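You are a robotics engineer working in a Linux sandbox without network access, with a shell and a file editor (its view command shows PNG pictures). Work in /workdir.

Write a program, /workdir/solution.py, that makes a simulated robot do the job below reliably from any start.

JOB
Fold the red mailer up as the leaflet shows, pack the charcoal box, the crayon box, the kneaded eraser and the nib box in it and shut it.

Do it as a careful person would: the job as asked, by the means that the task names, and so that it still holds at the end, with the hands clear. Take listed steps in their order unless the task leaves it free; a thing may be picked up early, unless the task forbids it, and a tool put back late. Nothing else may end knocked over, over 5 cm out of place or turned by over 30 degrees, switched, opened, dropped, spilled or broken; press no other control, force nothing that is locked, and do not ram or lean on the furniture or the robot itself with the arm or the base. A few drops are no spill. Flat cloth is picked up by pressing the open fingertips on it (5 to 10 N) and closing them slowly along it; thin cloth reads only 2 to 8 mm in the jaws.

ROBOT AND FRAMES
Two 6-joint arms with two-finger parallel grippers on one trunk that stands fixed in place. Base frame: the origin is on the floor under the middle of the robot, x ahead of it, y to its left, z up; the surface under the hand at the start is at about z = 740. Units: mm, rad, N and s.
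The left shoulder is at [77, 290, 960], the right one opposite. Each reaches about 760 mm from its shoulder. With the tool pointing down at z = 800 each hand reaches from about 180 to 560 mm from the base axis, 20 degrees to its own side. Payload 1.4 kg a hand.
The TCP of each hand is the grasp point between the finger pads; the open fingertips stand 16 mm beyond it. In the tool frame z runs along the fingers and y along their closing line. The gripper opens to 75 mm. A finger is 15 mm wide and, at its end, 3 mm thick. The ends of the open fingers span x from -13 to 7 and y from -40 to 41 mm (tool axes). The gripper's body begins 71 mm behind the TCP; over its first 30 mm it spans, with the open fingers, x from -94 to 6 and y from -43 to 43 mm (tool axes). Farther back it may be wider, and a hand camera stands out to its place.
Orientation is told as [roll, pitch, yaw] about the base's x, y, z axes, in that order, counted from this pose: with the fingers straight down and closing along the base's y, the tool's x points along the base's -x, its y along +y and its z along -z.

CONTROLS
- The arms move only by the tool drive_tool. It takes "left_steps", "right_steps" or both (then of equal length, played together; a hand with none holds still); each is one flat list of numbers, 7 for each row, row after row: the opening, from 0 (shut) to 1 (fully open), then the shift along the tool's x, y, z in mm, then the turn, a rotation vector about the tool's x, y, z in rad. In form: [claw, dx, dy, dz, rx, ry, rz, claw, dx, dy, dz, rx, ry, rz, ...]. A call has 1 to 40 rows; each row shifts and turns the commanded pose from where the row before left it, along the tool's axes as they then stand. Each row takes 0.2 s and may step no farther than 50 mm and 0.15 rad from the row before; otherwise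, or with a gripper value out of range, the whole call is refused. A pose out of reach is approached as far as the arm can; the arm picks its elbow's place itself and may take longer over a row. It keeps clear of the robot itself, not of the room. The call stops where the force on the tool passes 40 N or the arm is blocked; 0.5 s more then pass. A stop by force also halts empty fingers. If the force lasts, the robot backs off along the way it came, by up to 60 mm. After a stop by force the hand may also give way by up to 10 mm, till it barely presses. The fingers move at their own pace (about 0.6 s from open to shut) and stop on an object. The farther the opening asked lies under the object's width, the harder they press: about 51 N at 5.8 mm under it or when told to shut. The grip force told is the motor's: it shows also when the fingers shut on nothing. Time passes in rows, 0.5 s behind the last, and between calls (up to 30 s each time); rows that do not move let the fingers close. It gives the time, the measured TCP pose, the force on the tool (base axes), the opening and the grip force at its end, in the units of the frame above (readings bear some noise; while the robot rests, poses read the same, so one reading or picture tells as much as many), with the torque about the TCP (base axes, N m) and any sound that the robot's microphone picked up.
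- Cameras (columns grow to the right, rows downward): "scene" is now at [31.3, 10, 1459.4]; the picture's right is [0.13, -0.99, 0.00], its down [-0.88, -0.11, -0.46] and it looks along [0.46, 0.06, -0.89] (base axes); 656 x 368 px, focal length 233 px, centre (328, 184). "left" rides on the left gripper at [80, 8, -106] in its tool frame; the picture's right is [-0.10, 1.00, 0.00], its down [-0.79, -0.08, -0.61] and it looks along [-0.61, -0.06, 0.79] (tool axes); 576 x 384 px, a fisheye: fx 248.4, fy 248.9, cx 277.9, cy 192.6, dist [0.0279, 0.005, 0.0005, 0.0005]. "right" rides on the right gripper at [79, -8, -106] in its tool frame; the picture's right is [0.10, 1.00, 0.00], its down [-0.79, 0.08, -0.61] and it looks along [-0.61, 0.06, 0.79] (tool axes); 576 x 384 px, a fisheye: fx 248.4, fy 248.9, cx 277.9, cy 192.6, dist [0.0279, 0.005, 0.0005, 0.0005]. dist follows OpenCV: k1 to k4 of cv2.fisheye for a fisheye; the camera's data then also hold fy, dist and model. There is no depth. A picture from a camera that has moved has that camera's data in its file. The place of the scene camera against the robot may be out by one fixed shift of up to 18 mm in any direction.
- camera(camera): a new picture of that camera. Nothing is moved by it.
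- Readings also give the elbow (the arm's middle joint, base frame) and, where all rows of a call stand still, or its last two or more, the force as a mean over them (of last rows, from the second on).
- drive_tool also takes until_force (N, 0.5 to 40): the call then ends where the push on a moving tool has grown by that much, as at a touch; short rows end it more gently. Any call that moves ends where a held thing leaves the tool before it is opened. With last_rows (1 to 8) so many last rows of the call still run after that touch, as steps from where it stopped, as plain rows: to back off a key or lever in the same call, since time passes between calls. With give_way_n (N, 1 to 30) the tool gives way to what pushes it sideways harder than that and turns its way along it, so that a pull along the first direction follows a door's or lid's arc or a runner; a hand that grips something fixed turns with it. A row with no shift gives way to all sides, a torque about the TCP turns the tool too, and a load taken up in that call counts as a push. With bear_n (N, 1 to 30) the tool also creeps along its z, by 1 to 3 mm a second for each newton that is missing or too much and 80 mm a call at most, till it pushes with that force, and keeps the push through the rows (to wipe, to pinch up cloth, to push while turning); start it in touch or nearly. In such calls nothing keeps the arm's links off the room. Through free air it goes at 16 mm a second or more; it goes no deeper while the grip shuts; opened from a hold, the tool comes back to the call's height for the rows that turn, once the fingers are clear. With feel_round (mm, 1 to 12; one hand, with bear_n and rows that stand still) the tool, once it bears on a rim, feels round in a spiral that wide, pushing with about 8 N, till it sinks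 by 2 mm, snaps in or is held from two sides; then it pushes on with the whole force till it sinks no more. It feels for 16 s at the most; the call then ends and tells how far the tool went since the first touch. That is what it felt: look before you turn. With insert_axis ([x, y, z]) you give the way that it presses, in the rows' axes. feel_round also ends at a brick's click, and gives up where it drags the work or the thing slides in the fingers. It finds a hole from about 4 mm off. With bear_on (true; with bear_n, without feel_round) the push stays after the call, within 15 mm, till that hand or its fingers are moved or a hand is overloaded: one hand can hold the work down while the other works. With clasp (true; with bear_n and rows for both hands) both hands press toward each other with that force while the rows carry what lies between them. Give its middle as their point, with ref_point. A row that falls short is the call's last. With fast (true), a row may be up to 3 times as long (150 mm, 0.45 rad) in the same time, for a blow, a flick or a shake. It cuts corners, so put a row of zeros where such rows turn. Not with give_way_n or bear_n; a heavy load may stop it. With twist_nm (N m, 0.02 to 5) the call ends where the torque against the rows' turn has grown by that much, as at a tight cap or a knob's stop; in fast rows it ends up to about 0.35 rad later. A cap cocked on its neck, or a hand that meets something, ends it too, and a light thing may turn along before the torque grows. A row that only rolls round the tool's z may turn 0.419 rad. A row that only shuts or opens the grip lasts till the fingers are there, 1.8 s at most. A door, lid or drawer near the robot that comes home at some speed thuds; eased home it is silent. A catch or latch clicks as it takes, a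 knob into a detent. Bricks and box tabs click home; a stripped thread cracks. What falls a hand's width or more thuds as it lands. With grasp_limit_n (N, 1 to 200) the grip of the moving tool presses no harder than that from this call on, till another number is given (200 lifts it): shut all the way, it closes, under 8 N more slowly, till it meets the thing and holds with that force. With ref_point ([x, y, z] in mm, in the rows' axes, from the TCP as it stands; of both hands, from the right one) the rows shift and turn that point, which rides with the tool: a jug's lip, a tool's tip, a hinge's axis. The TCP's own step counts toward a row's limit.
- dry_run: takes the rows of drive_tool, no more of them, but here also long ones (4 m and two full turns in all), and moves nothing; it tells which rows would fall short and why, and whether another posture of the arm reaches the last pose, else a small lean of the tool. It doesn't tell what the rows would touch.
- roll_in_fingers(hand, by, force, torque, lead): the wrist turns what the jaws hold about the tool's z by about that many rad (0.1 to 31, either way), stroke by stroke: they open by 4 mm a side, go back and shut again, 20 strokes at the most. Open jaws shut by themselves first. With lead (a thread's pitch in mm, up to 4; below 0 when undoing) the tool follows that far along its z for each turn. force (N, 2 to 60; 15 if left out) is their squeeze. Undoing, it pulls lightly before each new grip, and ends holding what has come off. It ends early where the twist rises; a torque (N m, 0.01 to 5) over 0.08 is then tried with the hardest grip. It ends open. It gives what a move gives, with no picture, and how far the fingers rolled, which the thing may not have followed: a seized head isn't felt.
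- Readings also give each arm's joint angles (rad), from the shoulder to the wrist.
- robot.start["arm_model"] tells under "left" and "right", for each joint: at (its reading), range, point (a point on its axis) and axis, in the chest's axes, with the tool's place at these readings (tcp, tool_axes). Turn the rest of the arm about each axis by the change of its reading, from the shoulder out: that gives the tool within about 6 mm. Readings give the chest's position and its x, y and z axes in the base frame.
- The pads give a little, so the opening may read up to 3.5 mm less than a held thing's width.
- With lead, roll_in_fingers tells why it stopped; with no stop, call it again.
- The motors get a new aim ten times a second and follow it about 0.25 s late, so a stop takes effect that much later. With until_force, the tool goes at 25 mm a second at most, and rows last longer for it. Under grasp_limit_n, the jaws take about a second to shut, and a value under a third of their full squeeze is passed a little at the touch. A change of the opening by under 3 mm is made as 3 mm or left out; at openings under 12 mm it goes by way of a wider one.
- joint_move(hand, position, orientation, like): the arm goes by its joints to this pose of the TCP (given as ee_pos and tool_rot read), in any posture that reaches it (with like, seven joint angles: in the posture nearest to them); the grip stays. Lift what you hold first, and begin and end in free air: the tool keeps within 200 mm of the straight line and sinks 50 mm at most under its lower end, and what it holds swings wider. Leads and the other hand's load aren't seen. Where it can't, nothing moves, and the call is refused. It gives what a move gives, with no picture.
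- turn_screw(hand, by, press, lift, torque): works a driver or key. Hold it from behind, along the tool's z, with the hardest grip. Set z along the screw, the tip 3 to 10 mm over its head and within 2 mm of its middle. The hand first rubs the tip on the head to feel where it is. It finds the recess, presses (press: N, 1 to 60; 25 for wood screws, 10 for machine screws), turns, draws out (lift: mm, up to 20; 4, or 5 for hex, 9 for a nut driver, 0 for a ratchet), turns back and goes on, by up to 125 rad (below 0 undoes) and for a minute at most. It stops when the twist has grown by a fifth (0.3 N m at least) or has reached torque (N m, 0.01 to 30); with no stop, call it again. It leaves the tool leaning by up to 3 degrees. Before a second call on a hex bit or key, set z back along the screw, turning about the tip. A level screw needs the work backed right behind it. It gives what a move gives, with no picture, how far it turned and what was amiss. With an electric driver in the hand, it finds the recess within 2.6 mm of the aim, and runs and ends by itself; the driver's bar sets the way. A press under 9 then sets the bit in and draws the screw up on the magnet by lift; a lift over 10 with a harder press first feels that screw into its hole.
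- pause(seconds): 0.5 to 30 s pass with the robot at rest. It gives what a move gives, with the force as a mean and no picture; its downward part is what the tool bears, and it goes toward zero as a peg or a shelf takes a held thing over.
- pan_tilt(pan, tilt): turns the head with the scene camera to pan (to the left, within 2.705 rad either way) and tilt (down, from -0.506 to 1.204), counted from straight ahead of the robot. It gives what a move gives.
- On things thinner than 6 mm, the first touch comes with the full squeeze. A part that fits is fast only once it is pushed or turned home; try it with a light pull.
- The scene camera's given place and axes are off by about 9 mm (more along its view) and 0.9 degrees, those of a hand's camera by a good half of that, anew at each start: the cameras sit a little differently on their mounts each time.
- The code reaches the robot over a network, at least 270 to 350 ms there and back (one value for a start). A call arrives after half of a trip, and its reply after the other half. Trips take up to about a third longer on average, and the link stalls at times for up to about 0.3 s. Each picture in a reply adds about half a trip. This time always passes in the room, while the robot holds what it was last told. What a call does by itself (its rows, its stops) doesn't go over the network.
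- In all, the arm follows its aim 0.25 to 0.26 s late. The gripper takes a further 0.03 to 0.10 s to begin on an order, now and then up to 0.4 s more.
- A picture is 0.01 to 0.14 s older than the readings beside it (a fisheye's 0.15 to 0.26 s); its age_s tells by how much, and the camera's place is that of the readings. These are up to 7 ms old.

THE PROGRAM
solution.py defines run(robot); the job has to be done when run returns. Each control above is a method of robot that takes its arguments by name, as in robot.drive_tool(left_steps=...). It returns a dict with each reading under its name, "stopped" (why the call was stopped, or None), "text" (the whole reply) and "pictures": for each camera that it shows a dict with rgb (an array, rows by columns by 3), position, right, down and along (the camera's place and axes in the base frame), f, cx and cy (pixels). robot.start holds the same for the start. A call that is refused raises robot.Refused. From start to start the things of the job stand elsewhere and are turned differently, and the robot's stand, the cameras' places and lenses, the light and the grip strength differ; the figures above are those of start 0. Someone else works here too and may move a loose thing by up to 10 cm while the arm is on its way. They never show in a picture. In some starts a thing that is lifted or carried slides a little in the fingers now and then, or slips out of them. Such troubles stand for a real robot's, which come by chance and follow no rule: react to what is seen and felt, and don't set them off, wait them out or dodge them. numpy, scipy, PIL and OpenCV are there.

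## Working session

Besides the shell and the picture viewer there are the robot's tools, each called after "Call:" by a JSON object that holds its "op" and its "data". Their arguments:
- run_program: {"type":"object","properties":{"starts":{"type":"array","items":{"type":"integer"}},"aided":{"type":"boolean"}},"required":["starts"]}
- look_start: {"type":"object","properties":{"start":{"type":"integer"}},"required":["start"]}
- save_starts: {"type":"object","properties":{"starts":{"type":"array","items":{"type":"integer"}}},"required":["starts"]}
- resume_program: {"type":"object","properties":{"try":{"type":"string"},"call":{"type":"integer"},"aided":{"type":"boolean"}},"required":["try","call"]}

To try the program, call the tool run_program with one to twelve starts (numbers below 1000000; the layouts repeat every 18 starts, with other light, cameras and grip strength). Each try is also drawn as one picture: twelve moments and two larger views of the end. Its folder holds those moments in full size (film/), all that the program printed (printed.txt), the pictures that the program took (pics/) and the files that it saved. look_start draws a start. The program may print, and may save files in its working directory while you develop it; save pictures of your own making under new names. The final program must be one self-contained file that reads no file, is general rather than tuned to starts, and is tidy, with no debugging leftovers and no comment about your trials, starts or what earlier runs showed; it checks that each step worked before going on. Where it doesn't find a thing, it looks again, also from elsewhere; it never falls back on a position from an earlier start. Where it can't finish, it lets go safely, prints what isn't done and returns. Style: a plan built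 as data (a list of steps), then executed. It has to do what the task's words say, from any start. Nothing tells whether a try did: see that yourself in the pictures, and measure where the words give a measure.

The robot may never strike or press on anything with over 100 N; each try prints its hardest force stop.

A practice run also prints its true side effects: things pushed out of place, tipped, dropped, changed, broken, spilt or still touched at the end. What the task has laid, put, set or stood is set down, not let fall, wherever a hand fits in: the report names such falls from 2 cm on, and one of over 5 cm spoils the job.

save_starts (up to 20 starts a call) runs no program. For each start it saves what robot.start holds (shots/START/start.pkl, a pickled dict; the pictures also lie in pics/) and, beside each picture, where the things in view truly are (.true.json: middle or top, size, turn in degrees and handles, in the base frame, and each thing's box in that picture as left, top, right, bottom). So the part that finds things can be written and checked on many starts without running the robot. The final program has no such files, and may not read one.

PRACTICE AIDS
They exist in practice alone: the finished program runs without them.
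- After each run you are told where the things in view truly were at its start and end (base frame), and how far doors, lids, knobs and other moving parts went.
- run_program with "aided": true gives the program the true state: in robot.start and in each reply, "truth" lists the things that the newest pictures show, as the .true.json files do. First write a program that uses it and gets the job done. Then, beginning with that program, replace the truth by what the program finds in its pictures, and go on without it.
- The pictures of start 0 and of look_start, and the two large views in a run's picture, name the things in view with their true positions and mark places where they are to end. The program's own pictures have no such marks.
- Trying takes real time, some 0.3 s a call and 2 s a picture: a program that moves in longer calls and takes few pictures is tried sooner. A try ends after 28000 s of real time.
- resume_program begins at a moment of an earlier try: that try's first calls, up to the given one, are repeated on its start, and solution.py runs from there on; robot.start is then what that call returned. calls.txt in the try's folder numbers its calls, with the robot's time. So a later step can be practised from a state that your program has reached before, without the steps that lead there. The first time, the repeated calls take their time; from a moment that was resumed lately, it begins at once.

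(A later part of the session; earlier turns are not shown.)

View /workdir/pics/t.png

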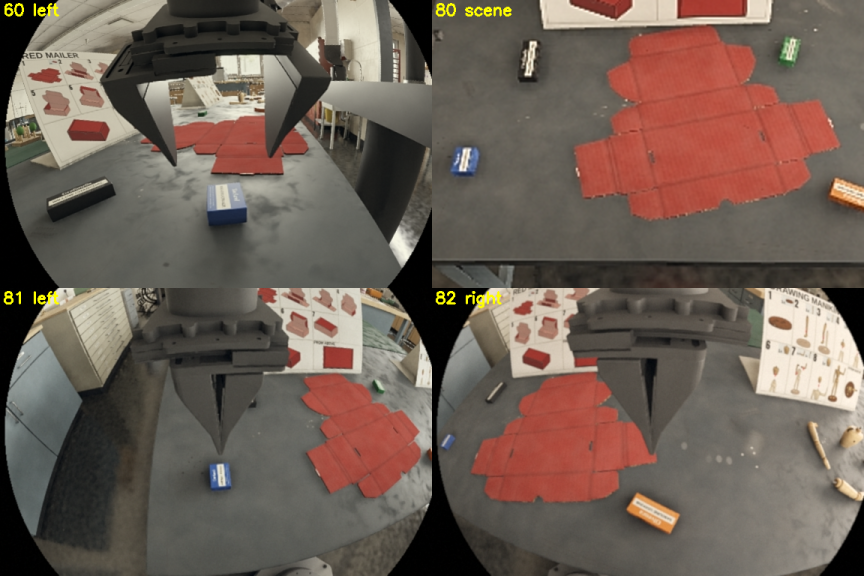

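```bash
cd /workdir && cat go.sh out.sh && wc -l src/*.py && cat src/kin.py src/cam.py src/model.py
```

```text
#!/bin/bash
# go.sh [run call]   (LAST=n limits the plan)
cd /workdir; python tools/res.py $1 $2; ./build.sh kin.py cam.py model.py calib.py shape.py eyes.py track.py spot.py arm.py flap.py job.py survey.py walls.py sides.py lid.py items.py plan.py dev.py res.py devjob.py
#!/bin/bash
# out.sh [start [run]]
cd /workdir/runs; r=${2:-$(ls | tail -1 | cut -c1-3)}
if [ -z "$1" ]; then for d in ${r}_*; do echo "##### $d"; grep -v '^ *[0-9]* TEXT \[.sound' $d/out.txt | tail -${N:-8} | cut -c1-${W:-200}; done; else cut -c1-${W:-200} ${r}_start$1/out.txt; fi
   146 src/arm.py
     2 src/cal1.py
    30 src/calib.py
    32 src/cam.py
    37 src/dev.py
    63 src/devjob.py
    60 src/devjob_old.py
    47 src/exp1.py
    42 src/exp2.py
    63 src/exp3.py
    99 src/eyes.py
    80 src/flap.py
   152 src/items.py
   105 src/job.py
   105 src/kin.py
   122 src/lid.py
    43 src/m1.py
    56 src/m2.py
    13 src/m3.py
    10 src/m4.py
    11 src/m5.py
     2 src/m6.py
    11 src/m7.py
    15 src/m8.py
    97 src/model.py
    67 src/plan.py
     3 src/res.py
    30 src/shape.py
   182 src/sides.py
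    46 src/spot.py
   131 src/survey.py
   156 src/track.py
   148 src/walls.py
  2206 total
import copy
import re
from collections import namedtuple
from contextlib import suppress
from functools import partial
from itertools import product

import numpy as np
import cv2
from scipy.ndimage import gaussian_filter1d
from scipy.spatial.transform import Rotation as Rot

HANDS = ('left', 'right')
SIDE = {'left': 1.0, 'right': -1.0}
DOWN = np.diag([-1.0, 1.0, -1.0])
EX, EY, EZ = np.eye(3)
UPPER, FORE, FORE_BEND, WRIST, PALM, CRANK = 264.0, 252.2, 0.2402, 74.0, 166.3, 44.0
Q_LOW = np.array([-2.58, -1.53, 0.04, -1.53, 0.04, -2.05])
Q_HIGH = np.array([3.01, 2.05, 3.05, 1.53, 3.10, 2.05])


def unit(v):
    v = np.asarray(v, float)
    return v / np.linalg.norm(v)


def turn(v):
    return cv2.Rodrigues(np.asarray(v, float))[0]


def rotvec(R):
    return Rot.from_matrix(R).as_rotvec()


def pose(R=None, p=(0, 0, 0)):
    T = np.eye(4)
    if R is not None:
        T[:3, :3] = R
    T[:3, 3] = p
    return T


def inv(T):
    return pose(T[:3, :3].T, -T[:3, :3].T @ T[:3, 3])


def apply(T, points):
    return np.asarray(points, float) @ T[:3, :3].T + T[:3, 3]


def read_pose(reply, hand):
    return pose(Rot.from_euler('xyz', reply[hand + '_tool_rot']).as_matrix() @ DOWN, reply[hand + '_ee_pos'])


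def chain(hand, q):
    """Tool pose, joint axes and points on them for six joint angles."""
    s = SIDE[hand]
    out = np.array([np.cos(q[0]), -s * np.sin(q[0]), 0.0])
    n = np.array([-out[1], out[0], 0.0])

    def way(a):
        return np.sin(a) * out + np.cos(a) * EZ
    foot = np.array([60.0, 300.0 * s, 960.0])
    shoulder = foot + 20.0 * out
    elbow = shoulder + UPPER * way(q[1])
    wrist = elbow + FORE * way(q[1] + q[2] - FORE_BEND)
    pitch = q[1] + q[2] + q[3]
    d, a = way(pitch), way(pitch - np.pi / 2)
    knuckle = wrist + WRIST * d
    R = turn(s * a * (q[4] - np.pi / 2)) @ np.column_stack([-a, n, d]) @ turn(-s * q[5] * EZ)
    T = pose(R, knuckle + PALM * R[:, 2] + CRANK * R[:, 0])
    axes = np.array([-s * EZ, n, n, n, s * a, -s * R[:, 2]])
    return T, axes, np.array([foot, shoulder, elbow, wrist, knuckle, knuckle])


def forward(hand, q):
    return chain(hand, q)[0]


def jacobian(hand, q):
    T, axes, points = chain(hand, q)
    return np.vstack([np.cross(axes, T[:3, 3] - points).T, axes.T])


def joints(hand, T):
    """Joint angles for a tool pose and how far (rad) they are from the nearest limit."""
    s = SIDE[hand]
    R = T[:3, :3]
    k = T[:3, 3] - PALM * R[:, 2] - CRANK * R[:, 0] - np.array([60.0, 300.0 * s, 960.0])
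    out = unit([k[0], k[1], 0.0])
    n = np.array([-out[1], out[0], 0.0])
    pitch = np.arctan2(R[:, 2] @ out, R[2, 2]) % (2 * np.pi)
    d = np.sin(pitch) * out + np.cos(pitch) * EZ
    a = -np.cos(pitch) * out + np.sin(pitch) * EZ
    swing = np.arcsin(np.clip(R[:, 2] @ n, -1, 1))
    rest = (turn(a * swing) @ np.column_stack([-a, n, d])).T @ R
    w = k - WRIST * d - 20.0 * out
    r = np.linalg.norm(w)
    c = (r * r - UPPER ** 2 - FORE ** 2) / (2 * UPPER * FORE)
    bend = np.arccos(np.clip(c, -1, 1))
    q1 = np.arctan2(w @ out, w[2]) - np.arctan2(FORE * np.sin(bend), UPPER + FORE * np.cos(bend))
    q2 = bend + FORE_BEND
    q = np.array([-s * np.arctan2(out[1], out[0]), q1, q2, pitch - q1 - q2,
                  np.pi / 2 + s * swing, -s * np.arctan2(rest[1, 0], rest[0, 0])])
    return q, min((q - Q_LOW).min(), (Q_HIGH - q).min(), (UPPER + FORE - 8.0 - r) / 200.0)
def camera_pose(picture):
    u, _, vt = np.linalg.svd(np.column_stack([picture['right'], picture['down'], picture['along']]))
    return pose(u @ vt, picture['position'])


def project(picture, p):
    """Pixels of points that are given in the camera's own axes."""
    r = np.maximum(np.hypot(p[..., 0], p[..., 1]), 1e-9)
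    if 'dist' in picture:
        t = np.arctan2(r, p[..., 2])
        k, t2 = picture['dist'], t * t
        scale = t * (1 + t2 * (k[0] + t2 * (k[1] + t2 * (k[2] + t2 * k[3])))) / r
    else:
        scale = 1.0 / np.maximum(p[..., 2], 1e-3)
    return np.stack([picture['cx'] - 0.5 + picture['f'] * scale * p[..., 0],
                     picture['cy'] - 0.5 + picture.get('fy', picture['f']) * scale * p[..., 1]], -1)


def rays(picture, pixels):
    """Unit directions, in the camera's own axes, of pixels."""
    pixels = np.asarray(pixels, float)
    x = (pixels[..., 0] + 0.5 - picture['cx']) / picture['f']
    y = (pixels[..., 1] + 0.5 - picture['cy']) / picture.get('fy', picture['f'])
    d = np.maximum(np.hypot(x, y), 1e-9)
    if 'dist' in picture:
        t, k = d.copy(), picture['dist']
        for _ in range(8):
            t2 = t * t
            t = d / (1 + t2 * (k[0] + t2 * (k[1] + t2 * (k[2] + t2 * k[3]))))
    else:
        t = np.arctan(d)
    return np.stack([x / d * np.sin(t), y / d * np.sin(t), np.cos(t)], -1)
TABLE, CARD = 740.0, 3.0


def mirrored(half):
    return half + [(-x, y) for x, y in half[::-1]]


def blank():
    """The mailer's panels, flat: name -> parent, point on the crease, crease axis, outline."""
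    panels = {
        'floor': (None, (0, 0), EX, mirrored([(98.2, -51.6), (98.2, 51.6)])),
        'front': ('floor', (0, -51.6), -EX,
                  mirrored([(4, -93.6), (9, -97.5), (10.5, -103.7), (94.8, -103.7), (94.8, -51.6)])),
        'back': ('floor', (0, 51.6), EX, mirrored([(94.8, 51.6), (94.8, 104.5)])),
        'lid': ('back', (0, 104.5), EX, mirrored([(86.9, 104.5), (86.9, 203.8)])),
        'tuck': ('lid', (0, 203.8), EX,
                 mirrored([(82.3, 203.8), (81.6, 232.0), (77.5, 241.0), (69.5, 247.3), (60.0, 249.4)])),
    }
    ear = [(94.8, 54.7), (138.0, 54.7), (141.5, 58.0), (141.5, 85.9), (115.4, 100.8), (94.8, 101.5)]
    for tag, s in (('L', -1), ('R', 1)):
        for name, parent, crease, outline in (
                ('front ear', 'front', 94.8, [(x, -y) for x, y in ear[::-1]]),
                ('back ear', 'back', 94.8, ear),
                ('outer', 'floor', 98.2, [(98.2, -52.6), (151.2, -52.6), (151.2, 52.6), (98.2, 52.6)]),
                ('top', 'outer ' + tag, 151.2, [(151.2, -48.8), (158.2, -48.6), (158.2, 48.6), (151.2, 48.8)]),
                ('inner', 'top ' + tag, 158.2, [(158.2, -48.6), (207.9, -45.5), (207.9, 45.5), (158.2, 48.6)]),
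                ('wing', 'lid', 86.9, [(86.9, 107.5), (99.3, 109.6), (113.4, 121.4), (130.0, 147.4),
                                       (130.0, 181.0), (86.9, 196.4)])):
            panels[name + ' ' + tag] = (parent, (s * crease, 0), -s * EY, [(s * x, y) for x, y in outline[::s]])
    return {name: (parent, np.array([*at, 0.0]), axis, np.array([(x, y, 0.0) for x, y in outline]))
            for name, (parent, at, axis, outline) in panels.items()}


PANELS = blank()


def frames(angles):
    """Each panel's flat coordinates -> the box's axes (origin on the table), for crease angles in degrees."""
    out = {}
    for name, (parent, at, axis, _) in PANELS.items():
        if parent is None:
            out[name] = pose(None, (0, 0, CARD / 2))
        else:
            R = turn(axis * np.radians(angles.get(name, 0.0)))
            out[name] = out[parent] @ pose(R, at - R @ at)
    return out


def on_table(x, y, yaw):
    return pose(turn(yaw * EZ), (x, y, TABLE))


def place_of(T):
    return np.array([T[0, 3], T[1, 3], np.arctan2(T[1, 0], T[0, 0])])


def along_outline(outline, step, margin):
    """Points along a panel's outline, and the outline's direction at each."""
    points, ways = [], []
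    for a, b in zip(outline, np.roll(outline, -1, 0)):
        length = np.linalg.norm(b - a)
        if length > 2 * margin:
            t = np.linspace(margin, length - margin, int(length / step) + 2)
            points.append(a + t[:, None] * (b - a) / length)
            ways.append(np.tile((b - a) / length, (len(t), 1)))
    return np.vstack(points), np.vstack(ways)


def rims():
    """Points round every panel of the flat blank: place, direction, the panel's number, and whether card ends there."""
    points, ways = zip(*[along_outline(outline, 5.0, 3.0) for *_, outline in PANELS.values()])
    owners = np.repeat(np.arange(len(PANELS)), list(map(len, points)))
    points, ways = np.vstack(points), np.vstack(ways)
    cut = np.array([all(cv2.pointPolygonTest(outline[:, :2].astype(np.float32), (float(x), float(y)), True) < -3.5
                        for *_, outline in PANELS.values()) for x, y, _ in points + 5.0 * np.cross(ways, EZ)])
    crease = np.any([(np.abs(np.cross(points - at, axis)[:, 2]) < 0.3) & np.isin(owners, [k, NAMES.index(parent)])
                     for k, (parent, at, axis, _) in enumerate(PANELS.values()) if parent], 0)
    return points, ways, owners, cut, crease


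def panel_map():
    """The number of the panel, counted from 1, at each millimetre of the flat blank."""
    numbers = np.zeros((2 * MAP_REACH + 1, 2 * MAP_REACH + 1), np.uint8)
    for k, (*_, outline) in enumerate(PANELS.values()):
        cv2.fillPoly(numbers, [(outline[:, 1::-1] + MAP_REACH).round().astype(np.int32)], k + 1)
    return numbers


def hangs_on(name):
    return [name] + hangs_on(PANELS[name][0]) if name else []


NAMES, MAP_REACH = list(PANELS), 260
RIM, RIM_WAYS, RIM_PANEL, RIM_OPEN, RIM_CREASE = rims()
PANEL_MAP = panel_map()
MOVED_BY = np.array([[crease in hangs_on(name) for crease in NAMES[1:]] for name in NAMES])
FLAT_EDGES = RIM[RIM_OPEN] + CARD * EZ, RIM_WAYS[RIM_OPEN]
```

```bash
cd /workdir && cat src/arm.py src/flap.py src/job.py
```

```text
TIP = np.array([0.0, 0.0, 16.0])
LAG = np.array([4.8, 6.0, 9.0, 6.8, 7.3, 6.2]) * 1e-3
LAG_BY_LOAD = np.array([0.0, 0.85, 0.0, 2.0, 4.0, 0.0]) * 1e-3


class Trouble(Exception):
    """A step could not be done."""


class Way:
    """A waypoint: the tool's turn, where a point of it is, the jaws' opening and the force put on things there."""

    def __init__(self, R, at, opening, force=(0, 0, 0), point=TIP, torque=(0, 0, 0)):
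        self.R, self.opening = R, float(opening)
        self.at, self.force, self.point, self.torque = [np.array(v, float) for v in (at, force, point, torque)]
        self.pose = pose(R, self.at - R @ self.point)

    def but(self, shift=0.0, **changes):
        kept = dict(R=self.R, at=self.at + shift, opening=self.opening, force=self.force, point=self.point,
                    torque=self.torque)
        return Way(**{**kept, **changes})

    def free(self, shift=0.0, **changes):
        return self.but(shift, **{'force': (0, 0, 0), 'torque': (0, 0, 0), **changes})

    def carried(self, T):
        R = T[:3, :3]
        return Way(R @ self.R, apply(T, self.at), self.opening, R @ self.force, self.point, R @ self.torque)

    def about(self, point):
        lever = self.R @ (self.point - point)
        return self.but(-lever, point=point, torque=self.torque + np.cross(lever, self.force))

    def toward(self, other, t):
        start = self.about(other.point)
        at, force, torque = [(1 - t) * getattr(start, k) + t * getattr(other, k) for k in ('at', 'force', 'torque')]
        return Way(self.R @ turn(t * rotvec(self.R.T @ other.R)), at, other.opening, force, other.point, torque)

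    def rows_to(self, other, speed):
        start = self.about(other.point)
        return 1 + int(max(np.linalg.norm(other.at - start.at) / speed,
                           np.linalg.norm(rotvec(self.R.T @ other.R)) / min(0.11, 0.04 + speed / 200),
                           np.linalg.norm((other.force - self.force) * [1, 1, 0.4]) / 1.3,
                           abs(other.opening - self.opening) / 20))


class Arm:
    """Turns true tool poses into rows for the motors, allowing for the arm's flaws and its joints' friction."""

    def __init__(self, hand, reply):
        self.hand = hand
        self.flaws = FLAW_MEAN.copy()
        self.heading = np.zeros(6)
        self.read(reply)
        self.rest(75.0)
        self.mount = inv(self.reading) @ camera_pose(reply['pictures'][hand])

    def read(self, reply):
        self.reading = read_pose(reply, self.hand)
        self.q = joints(self.hand, self.reading)[0]
        self.width = reply[self.hand + '_grip_width']

    def rest(self, opening):
        """Takes the place that was read as the one commanded."""
        self.command, self.aim = self.reading, self.q
        self.goal = self.here(opening)

    def trail(self):
        return joints(self.hand, self.command)[0] - self.q

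    def load(self):
        return gravity(self.hand, self.q) - STIFFNESS * self.trail()

    def now(self):
        return true_pose(self.hand, self.flaws, self.q, self.load())

    def here(self, opening, point=TIP):
        T = self.now()
        return Way(T[:3, :3], apply(T, point), opening, point=point)

    def felt(self, point=TIP):
        """The force that a point of the tool puts on what it touches, from how far the joints trail."""
        J = jacobian(self.hand, self.q)
        J = (J[:3] + np.cross(J[3:].T, self.reading[:3, :3] @ point).T) / 1e3
        friction = LAG + LAG_BY_LOAD * np.abs(self.load())
        return np.linalg.lstsq((J / (STIFFNESS * friction)).T, self.trail() / friction - 0.8 * self.heading,
                               rcond=None)[0]

    def solve(self, way):
        """Motor angles that truly give this waypoint, their room to the limits, and the lead the command needs."""
        wrench = np.r_[way.force, way.about(np.zeros(3)).torque] / 1e3
        q, room = joints(self.hand, way.pose)
        for _ in range(3):
            push, weight = jacobian(self.hand, q).T @ wrench, gravity(self.hand, q)
            lead = push / STIFFNESS + self.heading * (LAG + LAG_BY_LOAD * np.abs(weight - push))
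            truly = true_pose(self.hand, self.flaws, q, weight - STIFFNESS * lead)
            q, room = joints(self.hand, way.pose @ inv(truly) @ forward(self.hand, q))
        return q, room, lead

    def row(self, way):
        self.heading = np.clip(self.heading + (self.solve(way)[0] - self.aim) / 0.003, -1, 1)
        self.aim, _, lead = self.solve(way)
        command = forward(self.hand, self.aim + lead)
        step = inv(self.command) @ command
        shift, spin = step[:3, 3], rotvec(step[:3, :3])
        share = 1 / max(1.0, np.linalg.norm(shift) / 49.0, np.linalg.norm(spin) / 0.148)
        self.command, self.goal = self.command @ pose(turn(share * spin), share * shift), way
        return [min(1.0, max(0.0, way.opening / 75.0)), *(share * shift), *(share * spin)]


class Rig:
    """Both arms, driven together along waypoints."""

    def __init__(self, robot):
        self.robot = robot
        self.arms = {hand: Arm(hand, robot.start) for hand in HANDS}
        self.heard = ''

    def move(self, paths, speed=25.0, frame=np.eye(4), **options):
        """Takes each hand through its waypoints, the n-th ones together; speed is in mm a row."""
        last, rows = {hand: self.arms[hand].goal for hand in paths}, []
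        for k in range(max(map(len, paths.values()))):
            ahead = {hand: path[min(k, len(path) - 1)].carried(frame) for hand, path in paths.items()}
            n = max(last[hand].rows_to(ahead[hand], speed) for hand in paths)
            rows += [{hand: last[hand].toward(ahead[hand], (i + 1) / n) for hand in paths} for i in range(n)]
            last = ahead
        for hand in paths:
            if min(self.arms[hand].solve(row[hand])[1] for row in rows) < -0.01:
                raise Trouble('the %s hand cannot reach far enough' % hand)
        while rows:
            steps = {hand + '_steps': [float(x) for row in rows[:40] for x in self.arms[hand].row(row[hand])]
                     for hand in paths}
            reply = self.robot.drive_tool(**steps, **options)
            self.heard += reply['text']
            for arm in self.arms.values():
                arm.read(reply)
            why = reply['stopped'] or ('out of reach' if 'out of reach' in reply['text'] else '')
            idle = {hand: [arm.goal] for hand, arm in self.arms.items() if hand not in paths and arm.goal.force.any()}
            for arm in self.arms.values() if why else ():
                arm.rest(arm.goal.opening)
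            if why and 'left the tool' not in why:
                raise Trouble('a move was cut short: ' + why)
            if why and idle:
                self.move(idle)
            row = re.search(r'row (\d+)', why)
            rows = rows[max(1, int(row.group(1))) if row else 40:]
CORNER = TIP + 6.0 * EX
MIDDLE = np.array([0.0, 35.0, 0.0])
PINCH_ANGLE = 45.0


def swung(a, b, degrees):
    return np.cos(np.radians(degrees)) * np.asarray(a) + np.sin(np.radians(degrees)) * np.asarray(b)


def tool(back, camera, lean=0.0):
    """Tool axes with the wrist toward back, then leaned toward the side that the camera is on."""
    z = -swung(back, camera, lean)
    y = unit(np.cross(z, camera))
    return np.column_stack([np.cross(y, z), y, z])


def fingertip(R, toward, opening, outside=0.0):
    """The tool point at the corner of the finger that lies toward a direction."""
    return CORNER + (opening / 2 + outside) * np.sign(R[:, 1] @ toward) * EY


def ease(hand, T):
    """How well an arm holds a pose: the room in its joints, and between its wrist and the stand's plate."""
    q, room = joints(hand, T)
    _, axes, at = chain(hand, q)
    balls = np.array([at[3], (at[2] + at[3]) / 2, at[4] + 60 * SIDE[hand] * axes[4], at[4], apply(T, (85, 0, -120))])
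    gap = np.hypot(np.maximum(balls[:, 0] - 150, 0), np.maximum(np.abs(balls[:, 2] - 872) - 23, 0))
    return min(room, (gap - [52, 46, 46, 36, 27]).min() / 100)


def placed(x, y, degrees):
    """The box's pose with the blank's middle at x, y, turned from where the lid points straight ahead."""
    return on_table(x, y, np.radians(degrees - 90)) @ pose(None, -MIDDLE)


def slide(start, end, haste=2.5):
    """Poses of the box on its way from one to another, turning about the blank's middle."""
    a, b = apply(start, MIDDLE), apply(end, MIDDLE)
    spin = rotvec(end[:3, :3] @ start[:3, :3].T)
    count = 1 + int(max(np.linalg.norm(spin) / 0.13, np.linalg.norm(b - a) / 30))
    return [pose(turn(t * spin) @ start[:3, :3], a + min(1.0, haste * t) * (b - a)) @ pose(None, -MIDDLE)
            for t in np.linspace(0, 1, count + 1)[1:]]


class Grip:
    """A way for one hand to take a flap whose crease lies on the table."""

    def __init__(self, hand, name, hinge, length, camera, lean):
        self.hand, self.name, self.length, self.lean = hand, name, length, lean
        self.hinge, self.axis = np.array([*hinge, CARD / 2]), PANELS[name][2]
        self.out, self.camera = np.cross(EZ, self.axis), camera * self.axis

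    def along(self, angle):
        return swung(self.out, EZ, angle)

    def tool(self, angle):
        return tool(self.along(angle), self.camera, self.lean)

    def way(self, angle, depth, opening=0.0, press=0.0, torque=0.0):
        lever = (self.length - depth) * self.along(angle)
        return Way(self.tool(angle), self.hinge + lever, opening, -press * EZ, CORNER,
                   torque * self.axis + press * np.cross(lever, EZ))

    def ease(self, box, angles, depth=15.0):
        return min(ease(self.hand, box @ self.way(angle, depth).pose) for angle in angles)

    def ease_to_take(self, box):
        edge = self.hinge + self.length * self.out
        ways = [Way(self.tool(PINCH_ANGLE), edge + 15 * self.out, 0), Way(self.tool(82), edge - 25 * self.out, 0),
                Way(self.tool(90), edge + 60 * EZ, 0), Way(self.tool(128), edge - 30 * self.out + 18 * EZ, 0)]
        return min(ease(self.hand, box @ way.pose) for way in ways)


SPOTS = {'front': ([(-40, -51.6), (40, -51.6)], 52.1), 'tuck': ([(-35, 203.8), (0, 203.8), (35, 203.8)], 45.6)}


def grips(name, hands=HANDS):
    hinges, length = SPOTS[name]
    return [Grip(hand, name, hinge, length, camera, lean)
            for hand in hands for hinge in hinges for camera in (-1, 1) for lean in (0, 18, 32)]
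BENCH = pose(None, (0, 0, TABLE))


def upright(camera):
    return tool(EZ, unit(np.asarray(camera) * [1, 1, 0]))


def toward_shoulder(hand, at):
    return unit([60.0 - at[0], 300.0 * SIDE[hand] - at[1], 0.0])


def easiest(options, least=0.06):
    """Of (merit, choice) pairs, the best choice."""
    merit, choice = max(options, key=lambda option: option[0], default=(-1.0, None))
    if merit < least:
        raise Trouble('it lies out of reach')
    return choice


class Job(Rig):
    """The arms together with what is known of the mailer: its pose and its creases' angles."""

    def __init__(self, robot):
        super().__init__(robot)
        self.box, self.angles, self.views = None, dict.fromkeys(PANELS, 0.0), []
        self.holder, self.front_rest = None, 0.0
        self.items, self.packed, self.clicked = {}, set(), set()
        self.far = self.near = self.leftmost = None
        self.flaws = {'scene': np.zeros(6), **{hand: arm.flaws for hand, arm in self.arms.items()}}

    def shot(self, camera):
        return Shot(camera, self.robot.camera(camera=camera)['pictures'][camera], self.arms)

    def view(self, camera):
        return self.shot(camera).view(self.flaws)

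    def look(self, *creases):
        """Takes the free hands to their sides and finds the mailer anew; the named creases may have moved far."""
        free = [hand for hand in HANDS if hand != self.holder]
        self.home(*free)
        self.views = [self.view(camera) for camera in ('scene', *free)]
        share, box, angles = track(self.views, self.box, self.angles, creases)
        self.share = share
        if share < 0.6:
            raise Trouble('the mailer is not seen clearly')
        self.box, self.angles = box, angles

    def lies_at(self, goal, within, degrees):
        return (np.linalg.norm(self.box[:3, 3] - goal[:3, 3]) < within
                and abs(place_of(inv(goal) @ self.box)[2]) < np.radians(degrees))

    def sideways(self):
        """Where the long walls are raised: with the front wall to the right and the lid to the left."""
        return placed(min(480.0, self.far - 245), -75, 100)

    def facing(self):
        """Where the rest is done: with the front wall toward the robot."""
        return on_table(min(415.0, self.far - 195), 0, -np.pi / 2)

    def clear_height(self):
        return 50.0 if self.angles['front'] < 8 else 100.0

    def go(self, hand, *ways, speed=25.0, frame=None, **options):
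        self.move({hand: ways}, speed, self.box if frame is None else frame, **options)

    def goal(self, hand):
        return self.arms[hand].goal.carried(inv(self.box))

    def where(self, hand, point=TIP):
        return apply(inv(self.box) @ self.arms[hand].now(), point)

    def travel(self, goals, height=0.0, frame=None, **options):
        """Takes hands through the air, no lower than a height, the wrists turning joint by joint."""
        paths = {}
        for hand, ways in goals.items():
            ways = [way.carried(self.box if frame is None else frame) for way in ways]
            ends = [self.arms[hand].goal.free().about(TIP), ways[0].about(TIP)]
            a, b = [way.but(max(0.0, TABLE + height - way.at[2]) * EZ) for way in ends]
            qa, qb = [joints(hand, way.pose)[0] for way in (a, b)]
            paths[hand] = [a] + [b.but((1 - t) * (a.at - b.at), R=forward(hand, qa + t * (qb - qa))[:3, :3])
                                 for t in (0.25, 0.5, 0.75)] + [b] + ways
        self.move(paths, 40.0, **options)

    def home(self, *hands):
        ways = {hand: Way(upright(-EX), (340, 300 * SIDE[hand], TABLE + 160), 0) for hand in hands}
        away = {hand: [way] * 2 for hand, way in ways.items() if np.abs(self.arms[hand].goal.pose - way.pose).max() > 0.01}
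        if away:
            self.travel(away, 110, np.eye(4))

    def stand_aside(self, *hands):
        self.travel({hand: [Way(upright(swung(-EX, EY, 45 * SIDE[hand])), (290, 440 * SIDE[hand], 200), 0)] * 3
                     for hand in hands or HANDS}, 110, BENCH)

    def bent(self, name, angle):
        """Notes where a crease springs back to from an angle."""
        self.angles[name] = max(self.angles[name], 0.68 * angle - 15)

    def hold_down(self, hand, R, at, force, height=90.0):
        way = Way(R, (*at, CARD), 14, -force * EZ, fingertip(R, -EZ, 14, 2.5))
        self.travel({hand: [way.free(70 * EZ), way.free(10 * EZ)]}, height)
        self.go(hand, way.free(-3 * EZ), way, speed=4)

    def let_up(self, hand, shift=70 * EZ):
        way = self.goal(hand)
        self.go(hand, way.free(), way.free(6 * EZ), way.free(14 * EZ), way.free(shift))
```

```bash
cd /workdir && cat src/walls.py src/sides.py
```

```text
DRAG_SPOTS = [np.array([s * x, y, CARD]) for s in (-1, 1)
              for x, y in ((116, -74), (116, 76), (126, 0), (183, 0), (106, 160), (45, 226), (60, -80))]
DRAG_PRESS, TABLE_GRIP = 8.0, 0.55


def best_drag(job, path):
    """Two spots on small panels, one for each hand, by which the blank can be slid farthest along a path."""
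    options = []
    for a, b, lean in product(DRAG_SPOTS, DRAG_SPOTS, (10, 32)):
        if np.linalg.norm(a - b) < 220:
            continue
        ways = {hand: Way(tool(EZ, unit(np.cross(EZ, a - b)), lean), at, 0, point=CORNER)
                for hand, at in zip(HANDS, (a, b))}
        count, least = -1, 0.4
        for box in [job.box] + path:
            room = min(ease(hand, box @ way.pose) for hand, way in ways.items())
            if room < 0.15 or apply(box, [a, b])[:, 0].min() < job.near or (box[:3, :3] @ unit(a - b))[1] < 0.5:
                break
            count, least = count + 1, min(least, room)
        if count > 0:
            options.append((count + least + np.linalg.norm(a - b) / 400 - lean / 300, (ways, path[:count])))
    return easiest(options)


def drag(job):
    """Slides and turns the flat blank under the fingertips of both hands."""
    ways, path = best_drag(job, slide(job.box, job.sideways()))
    job.travel({hand: [way.but(50 * EZ), way.but(10 * EZ)] for hand, way in ways.items()}, 60)
    paths = {}
    for hand, way in ways.items():
        stops = [way.but(force=-DRAG_PRESS * EZ).carried(box) for box in [job.box] + path]
        pulls = [TABLE_GRIP * DRAG_PRESS * (b.at - a.at) / max(5.0, np.linalg.norm(b.at - a.at))
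                 for a, b in zip(stops, stops[1:])]
        paths[hand] = ([stops[0].free(z * EZ) for z in (6, 2, -2)] + [stops[0]]
                       + [stop.but(force=stop.force + pull) for stop, pull in zip(stops, pulls[:1] + pulls)]
                       + [stops[-1], stops[-1].free(), stops[-1].free(8 * EZ), stops[-1].free(60 * EZ)])
    job.move(paths, 14)
    job.box = path[-1]
    job.look()


def pry(job, grip):
    """Tips a flat flap up by its edge while the other finger bears on the card beyond its crease."""
    hand, wide, shut = grip.hand, grip.length + 22, grip.length - 2
    anchor = fingertip(grip.tool(90), -grip.out, grip.length + 11)

    def way(angle, opening, press=0.0, torque=0.0, push=0.0):
        return Way(grip.tool(angle), grip.hinge - 11 * grip.out + EZ, opening, -press * EZ - push * grip.out, anchor,
                   torque * grip.axis)
    job.travel({hand: [way(86.5, wide).but(50 * EZ), way(86.5, wide).but(10 * EZ)]}, 50)
    job.go(hand, way(86.5, wide).but(-3 * EZ), way(86.5, wide, 22, -300), speed=3)
    job.go(hand, *[way(86.5, shut, 22, -300, 3.5)] * 2, grasp_limit_n=16)
    job.go(hand, *[way(angle, shut, 22, min(160, 12 * (angle - 90)), 3.5)
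                   for angle in (*range(88, 112, 2), 120, 127)], speed=3)
    job.note('pry', hand)
    job.bent(grip.name, 42)
    last = job.goal(hand).but(opening=70)
    job.go(hand, last, last.free(), last.free(10 * EZ), last.free(60 * EZ, R=grip.tool(100)), speed=10,
           grasp_limit_n=200)
    job.look(grip.name)


def take(job, grip):
    """Slips one finger under a flap that stands a little off the table and pinches it."""
    hand, R = grip.hand, grip.tool(42)
    edge = grip.hinge + grip.length * grip.along(job.angles[grip.name])
    depth = (edge[2] - 4.5) / grip.along(42)[2] + 2

    def way(shift, opening):
        return Way(R, edge - (depth - 2) * grip.along(42) + shift, opening, point=fingertip(R, grip.out, opening))
    job.travel({hand: [way(22 * grip.out + 50 * EZ, 22), way(22 * grip.out + 8 * EZ, 22)]}, 50)
    job.go(hand, way(22 * grip.out, 22), way(-3 * grip.out, 22), *[way(-3 * grip.out + EZ, 9)] * 3,
           *[way(3 * EZ, 0)] * 3, *[grip.way(42, depth)] * 2, speed=4)
    return depth


def pinched(job, hand):
    return 1.0 < job.arms[hand].width < 5.0


def let_go(job, grip, angle, depth):
    job.go(grip.hand, grip.way(angle, depth), *[grip.way(angle, depth, 30)] * 2, speed=8)
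    job.go(grip.hand, grip.way(angle, -35, 30))


def pinch(job, grip, depth, height=90.0):
    """Takes a flap that stands clear of the table."""
    angle = job.angles[grip.name]
    job.travel({grip.hand: [grip.way(angle, -30, 32), grip.way(angle, -5, 32)]}, height)
    job.go(grip.hand, grip.way(angle, depth, 32), *[grip.way(angle, depth)] * 3, speed=7)


def front_grip(job):
    return easiest((min(0.4, g.ease_to_take(job.box), g.ease(job.box, (45, 90, 130), 22)) - g.lean / 300, g)
                   for g in grips('front', ['right']))


def pry_front(job):
    pry(job, front_grip(job))


def pry_tuck(job):
    pry(job, easiest((min(0.4, g.ease_to_take(job.box)) - g.lean / 300 - abs(g.hinge[0]) / 1000, g)
                     for g in grips('tuck', ['left'])))


def lid_point(angle, radius, x=0.0):
    """A point on the outer face of the back wall and lid while they stand in one plane."""
    return np.array([x, 51.6, CARD / 2]) + radius * swung(EY, EZ, angle) - CARD / 2 * swung(EY, EZ, angle + 90)


def raise_back(job):
    nearer = -np.sign(job.box[0, 0]) * EX

    def way(angle, radius, slope, share=1.0):
        R = tool(swung(EY, EZ, slope), nearer, 15)
        return Way(R, lid_point(angle, radius), 0, share * 210 / radius * swung(EY, EZ, angle + 90),
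                   fingertip(R, -EY, 0, 2.5))
    job.hold_down('right', tool(swung(-EY, EZ, 43), nearer, 15), (0, -33), 20)
    under = way(0, 215, 45, 0).but(5 * EZ)
    job.travel({'left': [under.but(50 * EZ), under.but(8 * EZ)]}, 50)
    if job.angles['back'] < 60:
        job.go('left', under, under.but(-30 * EY), way(8, 170, 45), speed=5)
        job.go('left', way(25, 160, 42), way(45, 150, 42), way(65, 125, 45), way(85, 90, 50), way(102, 65, 50),
               way(80, 55, 45, 0.3), speed=14)
    job.go('left', way(45, 55, 42, 0), way(70, 45, 42, 0), speed=14)
    job.go('left', way(90, 45, 46, 0.7), way(110, 45, 52), way(128, 45, 56), way(145, 44, 60, 2),
           way(164, 42, 64, 2.8), speed=6)
    job.robot.pause(seconds=12)
    job.note('164', 'left')
    job.bent('back', 146)
    job.go('left', way(145, 44, 60, 0.7), way(125, 44, 54, 0.3), way(100, 44, 50, 0), way(70, 45, 45, 0),
           way(35, 90, 45, 0), speed=10)
    job.let_up('right', 80 * swung(-EY, EZ, 50))
    job.look('back', 'back ear L', 'back ear R')


def raise_front(job):
    grip = front_grip(job)
    depth = take(job, grip)
    if pinched(job, grip.hand):
        job.go(grip.hand, *[grip.way(angle, depth, press=2, torque=200) for angle in (60, 80, 97)], speed=6)
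        job.robot.pause(seconds=4)
        job.note('97', grip.hand, grip.hand, 'scene')
        job.go(grip.hand, grip.way(76, depth), speed=6)
        job.bent('front', 100)
    let_go(job, grip, 52, depth)
    job.look('front')
HOLD_DEPTH, CARRY_ANGLE = 24.0, 72.0
WORKER, TAG = {-1: 'left', 1: 'right'}, {-1: ' L', 1: ' R'}


def leaning(s, outward, frontward):
    """Tool axes with the camera toward the box's front, the wrist leaned toward side s and toward the front."""
    return tool(swung(EZ, s * EX, outward), -EY, frontward)


def carry(job, grip, path):
    """Pinches the front wall and slides the box along a path by it."""
    pinch(job, grip, HOLD_DEPTH)
    if not pinched(job, grip.hand):
        raise Trouble('the front wall was missed')
    way = grip.way(max(CARRY_ANGLE, job.angles['front']), HOLD_DEPTH).but(EZ)
    job.move({grip.hand: [way.carried(box) for box in [job.box] + path]}, 14)
    job.box = path[-1]


def turn_round(job):
    path = slide(job.box, job.facing(), 1.0)

    def reach(grip):
        return np.cumprod([grip.ease(box, [job.angles['front'], CARRY_ANGLE]) > 0.2 for box in [job.box] + path]).sum() - 1
    grip = easiest((reach(g) - g.lean / 100, g) for g in grips('front'))
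    carry(job, grip, path[:reach(grip)])
    let_go(job, grip, job.angles['front'], HOLD_DEPTH)
    job.look()


def holding(s):
    return Grip(WORKER[-s], 'front', (-s * 60, -51.6), 52.1, s, 36)


def can_hold(job, s):
    return min(holding(s).ease(box, [job.angles['front'], CARRY_ANGLE], HOLD_DEPTH)
               for box in [job.box] + slide(job.box, job.facing(), 1.0)) > 0.08 and job.lies_at(job.facing(), 110, 30)


def hold_front(job, s):
    """For work on side s, the other hand takes the front wall, sets the box straight and bears down on it."""
    grip = holding(s)
    if job.holder == grip.hand:
        return
    release_front(job)
    if not can_hold(job, s):
        turn_round(job)
    carry(job, grip, slide(job.box, job.facing(), 1.0))
    rest = job.angles['front']
    job.go(grip.hand, grip.way(max(CARRY_ANGLE, rest), HOLD_DEPTH, press=6),
           grip.way(np.clip(rest, 83, 90), HOLD_DEPTH, press=12, torque=100 * (rest < 80)), speed=6)
    job.holder, job.front_rest, job.angles['front'] = grip.hand, min(rest, 90), 88
    job.look('front')


def release_front(job):
    if job.holder:
        s = SIDE[job.holder]
        grip, job.holder, job.angles['front'] = holding(s), None, job.front_rest
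        job.go(grip.hand, grip.way(job.front_rest, HOLD_DEPTH, press=4), speed=6)
        let_go(job, grip, job.front_rest, HOLD_DEPTH)
        job.go(grip.hand, job.goal(grip.hand).but([-s * 90, -20, 20]), speed=40)
        job.look('front')


def set_straight(job):
    if not job.lies_at(job.facing(), 15, 7):
        hold_front(job, 1)
    release_front(job)


def fold_ear(job, s, wall):
    hand, name, back = WORKER[s], wall + ' ear' + TAG[s], wall == 'back'

    def way(angle, share=1.0, radius=31.0):
        t = back * np.interp(angle, (20, 100), (0, 1))
        T = frames({**job.angles, name: angle, 'back': (1 - t) * job.angles['back'] + t * 90})[name]
        return Way(tool(swung(EZ, -EY, 4 * back + 20 * t), -s * EX, -30),
                   apply(T, (s * (94.8 + radius), 75 if back else -75, -4)), 0,
                   share * (55 / radius * T[:3, 2] - 1.5 * t * EZ), CORNER)
    hold_front(job, s)
    start = way(job.angles[name] - 22, 0)
    job.travel({hand: [start.but([s * 25, 0, 45]), start]}, 70)
    most = 154 if back else 143
    job.go(hand, *[way(angle) for angle in np.linspace(job.angles[name] + 15, most, 8)], *[way(most)] * 16, speed=8)
    job.angles[name] = most
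    job.note('ear', hand)
    job.angles[name] = 82
    job.go(hand, way(115, 0.5), way(90, 0.1), way(60, 0), way(60, 0).but([s * 25, 0, 45]), speed=10)
    job.look(name)


def side_way(s, outer, roll, radius, opening, outward, share=1.0):
    """The finger on the inner half of a side wall that is raised and rolled by these angles."""
    tag = TAG[s]
    T = frames({'outer' + tag: outer, 'top' + tag: roll / 2, 'inner' + tag: roll / 2})['inner' + tag]
    at = apply(T, (s * (158.2 + radius), np.interp(roll, (60, 120), (-20, -10)), -CARD / 2))
    R = leaning(s, outward, np.interp(outer, (25, 70), (0, 38)))
    point = fingertip(R, -s * EX, opening, 2.5) if radius < 50 else fingertip(R, -s * EX, opening, 4.5) - 18 * EZ
    return Way(R, at, opening, share * 110 / radius * (T[:3, 2] + s * T[:3, 0] * (roll > 110)), point)


def raise_side(job, s):
    """Tips the box to get a finger under a side wall, and folds that up."""
    hand, holder = WORKER[s], WORKER[-s]
    under = side_way(s, 6, 7, 50, 0, 45, 0)
    job.travel({hand: [under.but([s * 32, 0, 50]), under.but([s * 32, 0, 8])]}, 70)
    held, crease = job.goal(holder), pose(None, -s * 98.2 * EX)
    tipped = held.free().carried(crease @ pose(turn(-s * 0.125 * EY)) @ inv(crease))
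    job.move({hand: [under.but(s * 32 * EX)] * 3 + [under], holder: [held.free(), tipped]}, 5, job.box)
    job.move({hand: [side_way(s, 14, 14, 50, 0, 45, 0.3)], holder: [held.free(), held]}, 5, job.box)
    job.go(hand, *[side_way(s, *k) for k in ((30, 20, 50, 0, 45, 0.5), (47, 22, 34, 0, 35, 0.4), (66, 22, 35, 0, 15, 0.4),
                                             (88, 24, 36, 10, 0, 0.5))], speed=9)
    job.angles['outer' + TAG[s]] = 90
    job.note('up', hand)


def roll_in(job, s):
    """Rolls the inner wall over the ears and squeezes it, low down, till its tab drops into the slot."""
    hand, tag = WORKER[s], TAG[s]
    job.go(WORKER[-s], holding(s).way(90, HOLD_DEPTH, press=12, torque=100))
    job.go(hand, *[side_way(s, 90, *k, 0) for k in ((60, 37, 45), (95, 37, 54), (125, 37, 50), (150, 37, 38), (168, 37, 26))],
           speed=5)
    job.angles.update({'top' + tag: 78, 'inner' + tag: 102, 'front': 90, 'back': 87})
    job.note('168', hand)

    def astride(z, opening, press=0.0):
        return Way(leaning(s, 0, 38), (s * 94.7, -13, z), opening, -press * EZ, CORNER)
    job.heard = ''
    job.go(hand, *[astride(14, 16, -2).but(-3 * s * EX)] * 2, *[astride(14, 0, -2)] * 3, speed=3)
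    for opening in (8.5, 9.2, 7.8):
        job.go(hand, *[astride(15, 15)] * 2, *[astride(31, 15)] * 2, *[astride(29, opening)] * 4,
               astride(27, opening, 12), *[astride(21, opening, 17)] * 3, astride(19, opening), speed=4)
        job.note('stroke', hand)
        if 'click' in job.heard:
            break
    job.go(hand, *[astride(19, 32)] * 3, astride(72, 32).but(-5 * EY), astride(80, 32).but([s * 60, -20, 0]),
           speed=14)
    job.front_rest = 84
    job.note('off', hand)


def press_home(job, s):
    hand = WORKER[s]

    def way(z, press=0.0):
        return Way(leaning(s, 0, 34), (s * 92, -16, z), 0, -press * EZ, CORNER)
    job.go(hand, *[way(72)] * 3, way(62), way(53), *[way(54, 23)] * 2, speed=4)
    job.note('pressed', hand)
    job.go(hand, way(56), way(68), way(75).but([s * 60, -20, 0]))
    job.angles.update({'top' + TAG[s]: 90, 'inner' + TAG[s]: 90})
    job.front_rest = 88


def square_back(job, s):
    """Nudges the back wall upright from behind, so that its ears lie low enough for the side wall to roll over."""
    def way(x, y):
        return Way(tool(EZ, s * EX, 50), (s * x, y, 95), 0, point=CORNER)
    behind = apply(frames(job.angles)['lid'], (0, 145, 0))[1] + 32
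    job.travel({WORKER[s]: [way(170, -20), way(170, behind), way(113, behind)]}, 95)
    job.go(WORKER[s], way(113, 40), way(113, 40), speed=6)
    job.note('square', WORKER[s], 'scene', WORKER[s])
    job.angles['back'] = 88
    job.go(WORKER[s], way(115, 88), way(170, 90), way(170, -20))


def is_rolled(job, s):
    return job.angles['outer' + TAG[s]] > 78 and job.angles['top' + TAG[s]] + job.angles['inner' + TAG[s]] > 155


def fold_side(job, s):
    hold_front(job, s)
    if job.angles['back'] < 87 and not job.clicked:
        square_back(job, s)
        job.look('back')
    raise_side(job, s)
    roll_in(job, s)
    press_home(job, s)
    job.look('outer' + TAG[s], 'top' + TAG[s])
    if 'click' in job.heard and is_rolled(job, s):
        job.clicked.add(s)
        job.angles.update({name + TAG[s]: 90.0 for name in ('outer', 'top', 'inner', 'front ear', 'back ear')})
```

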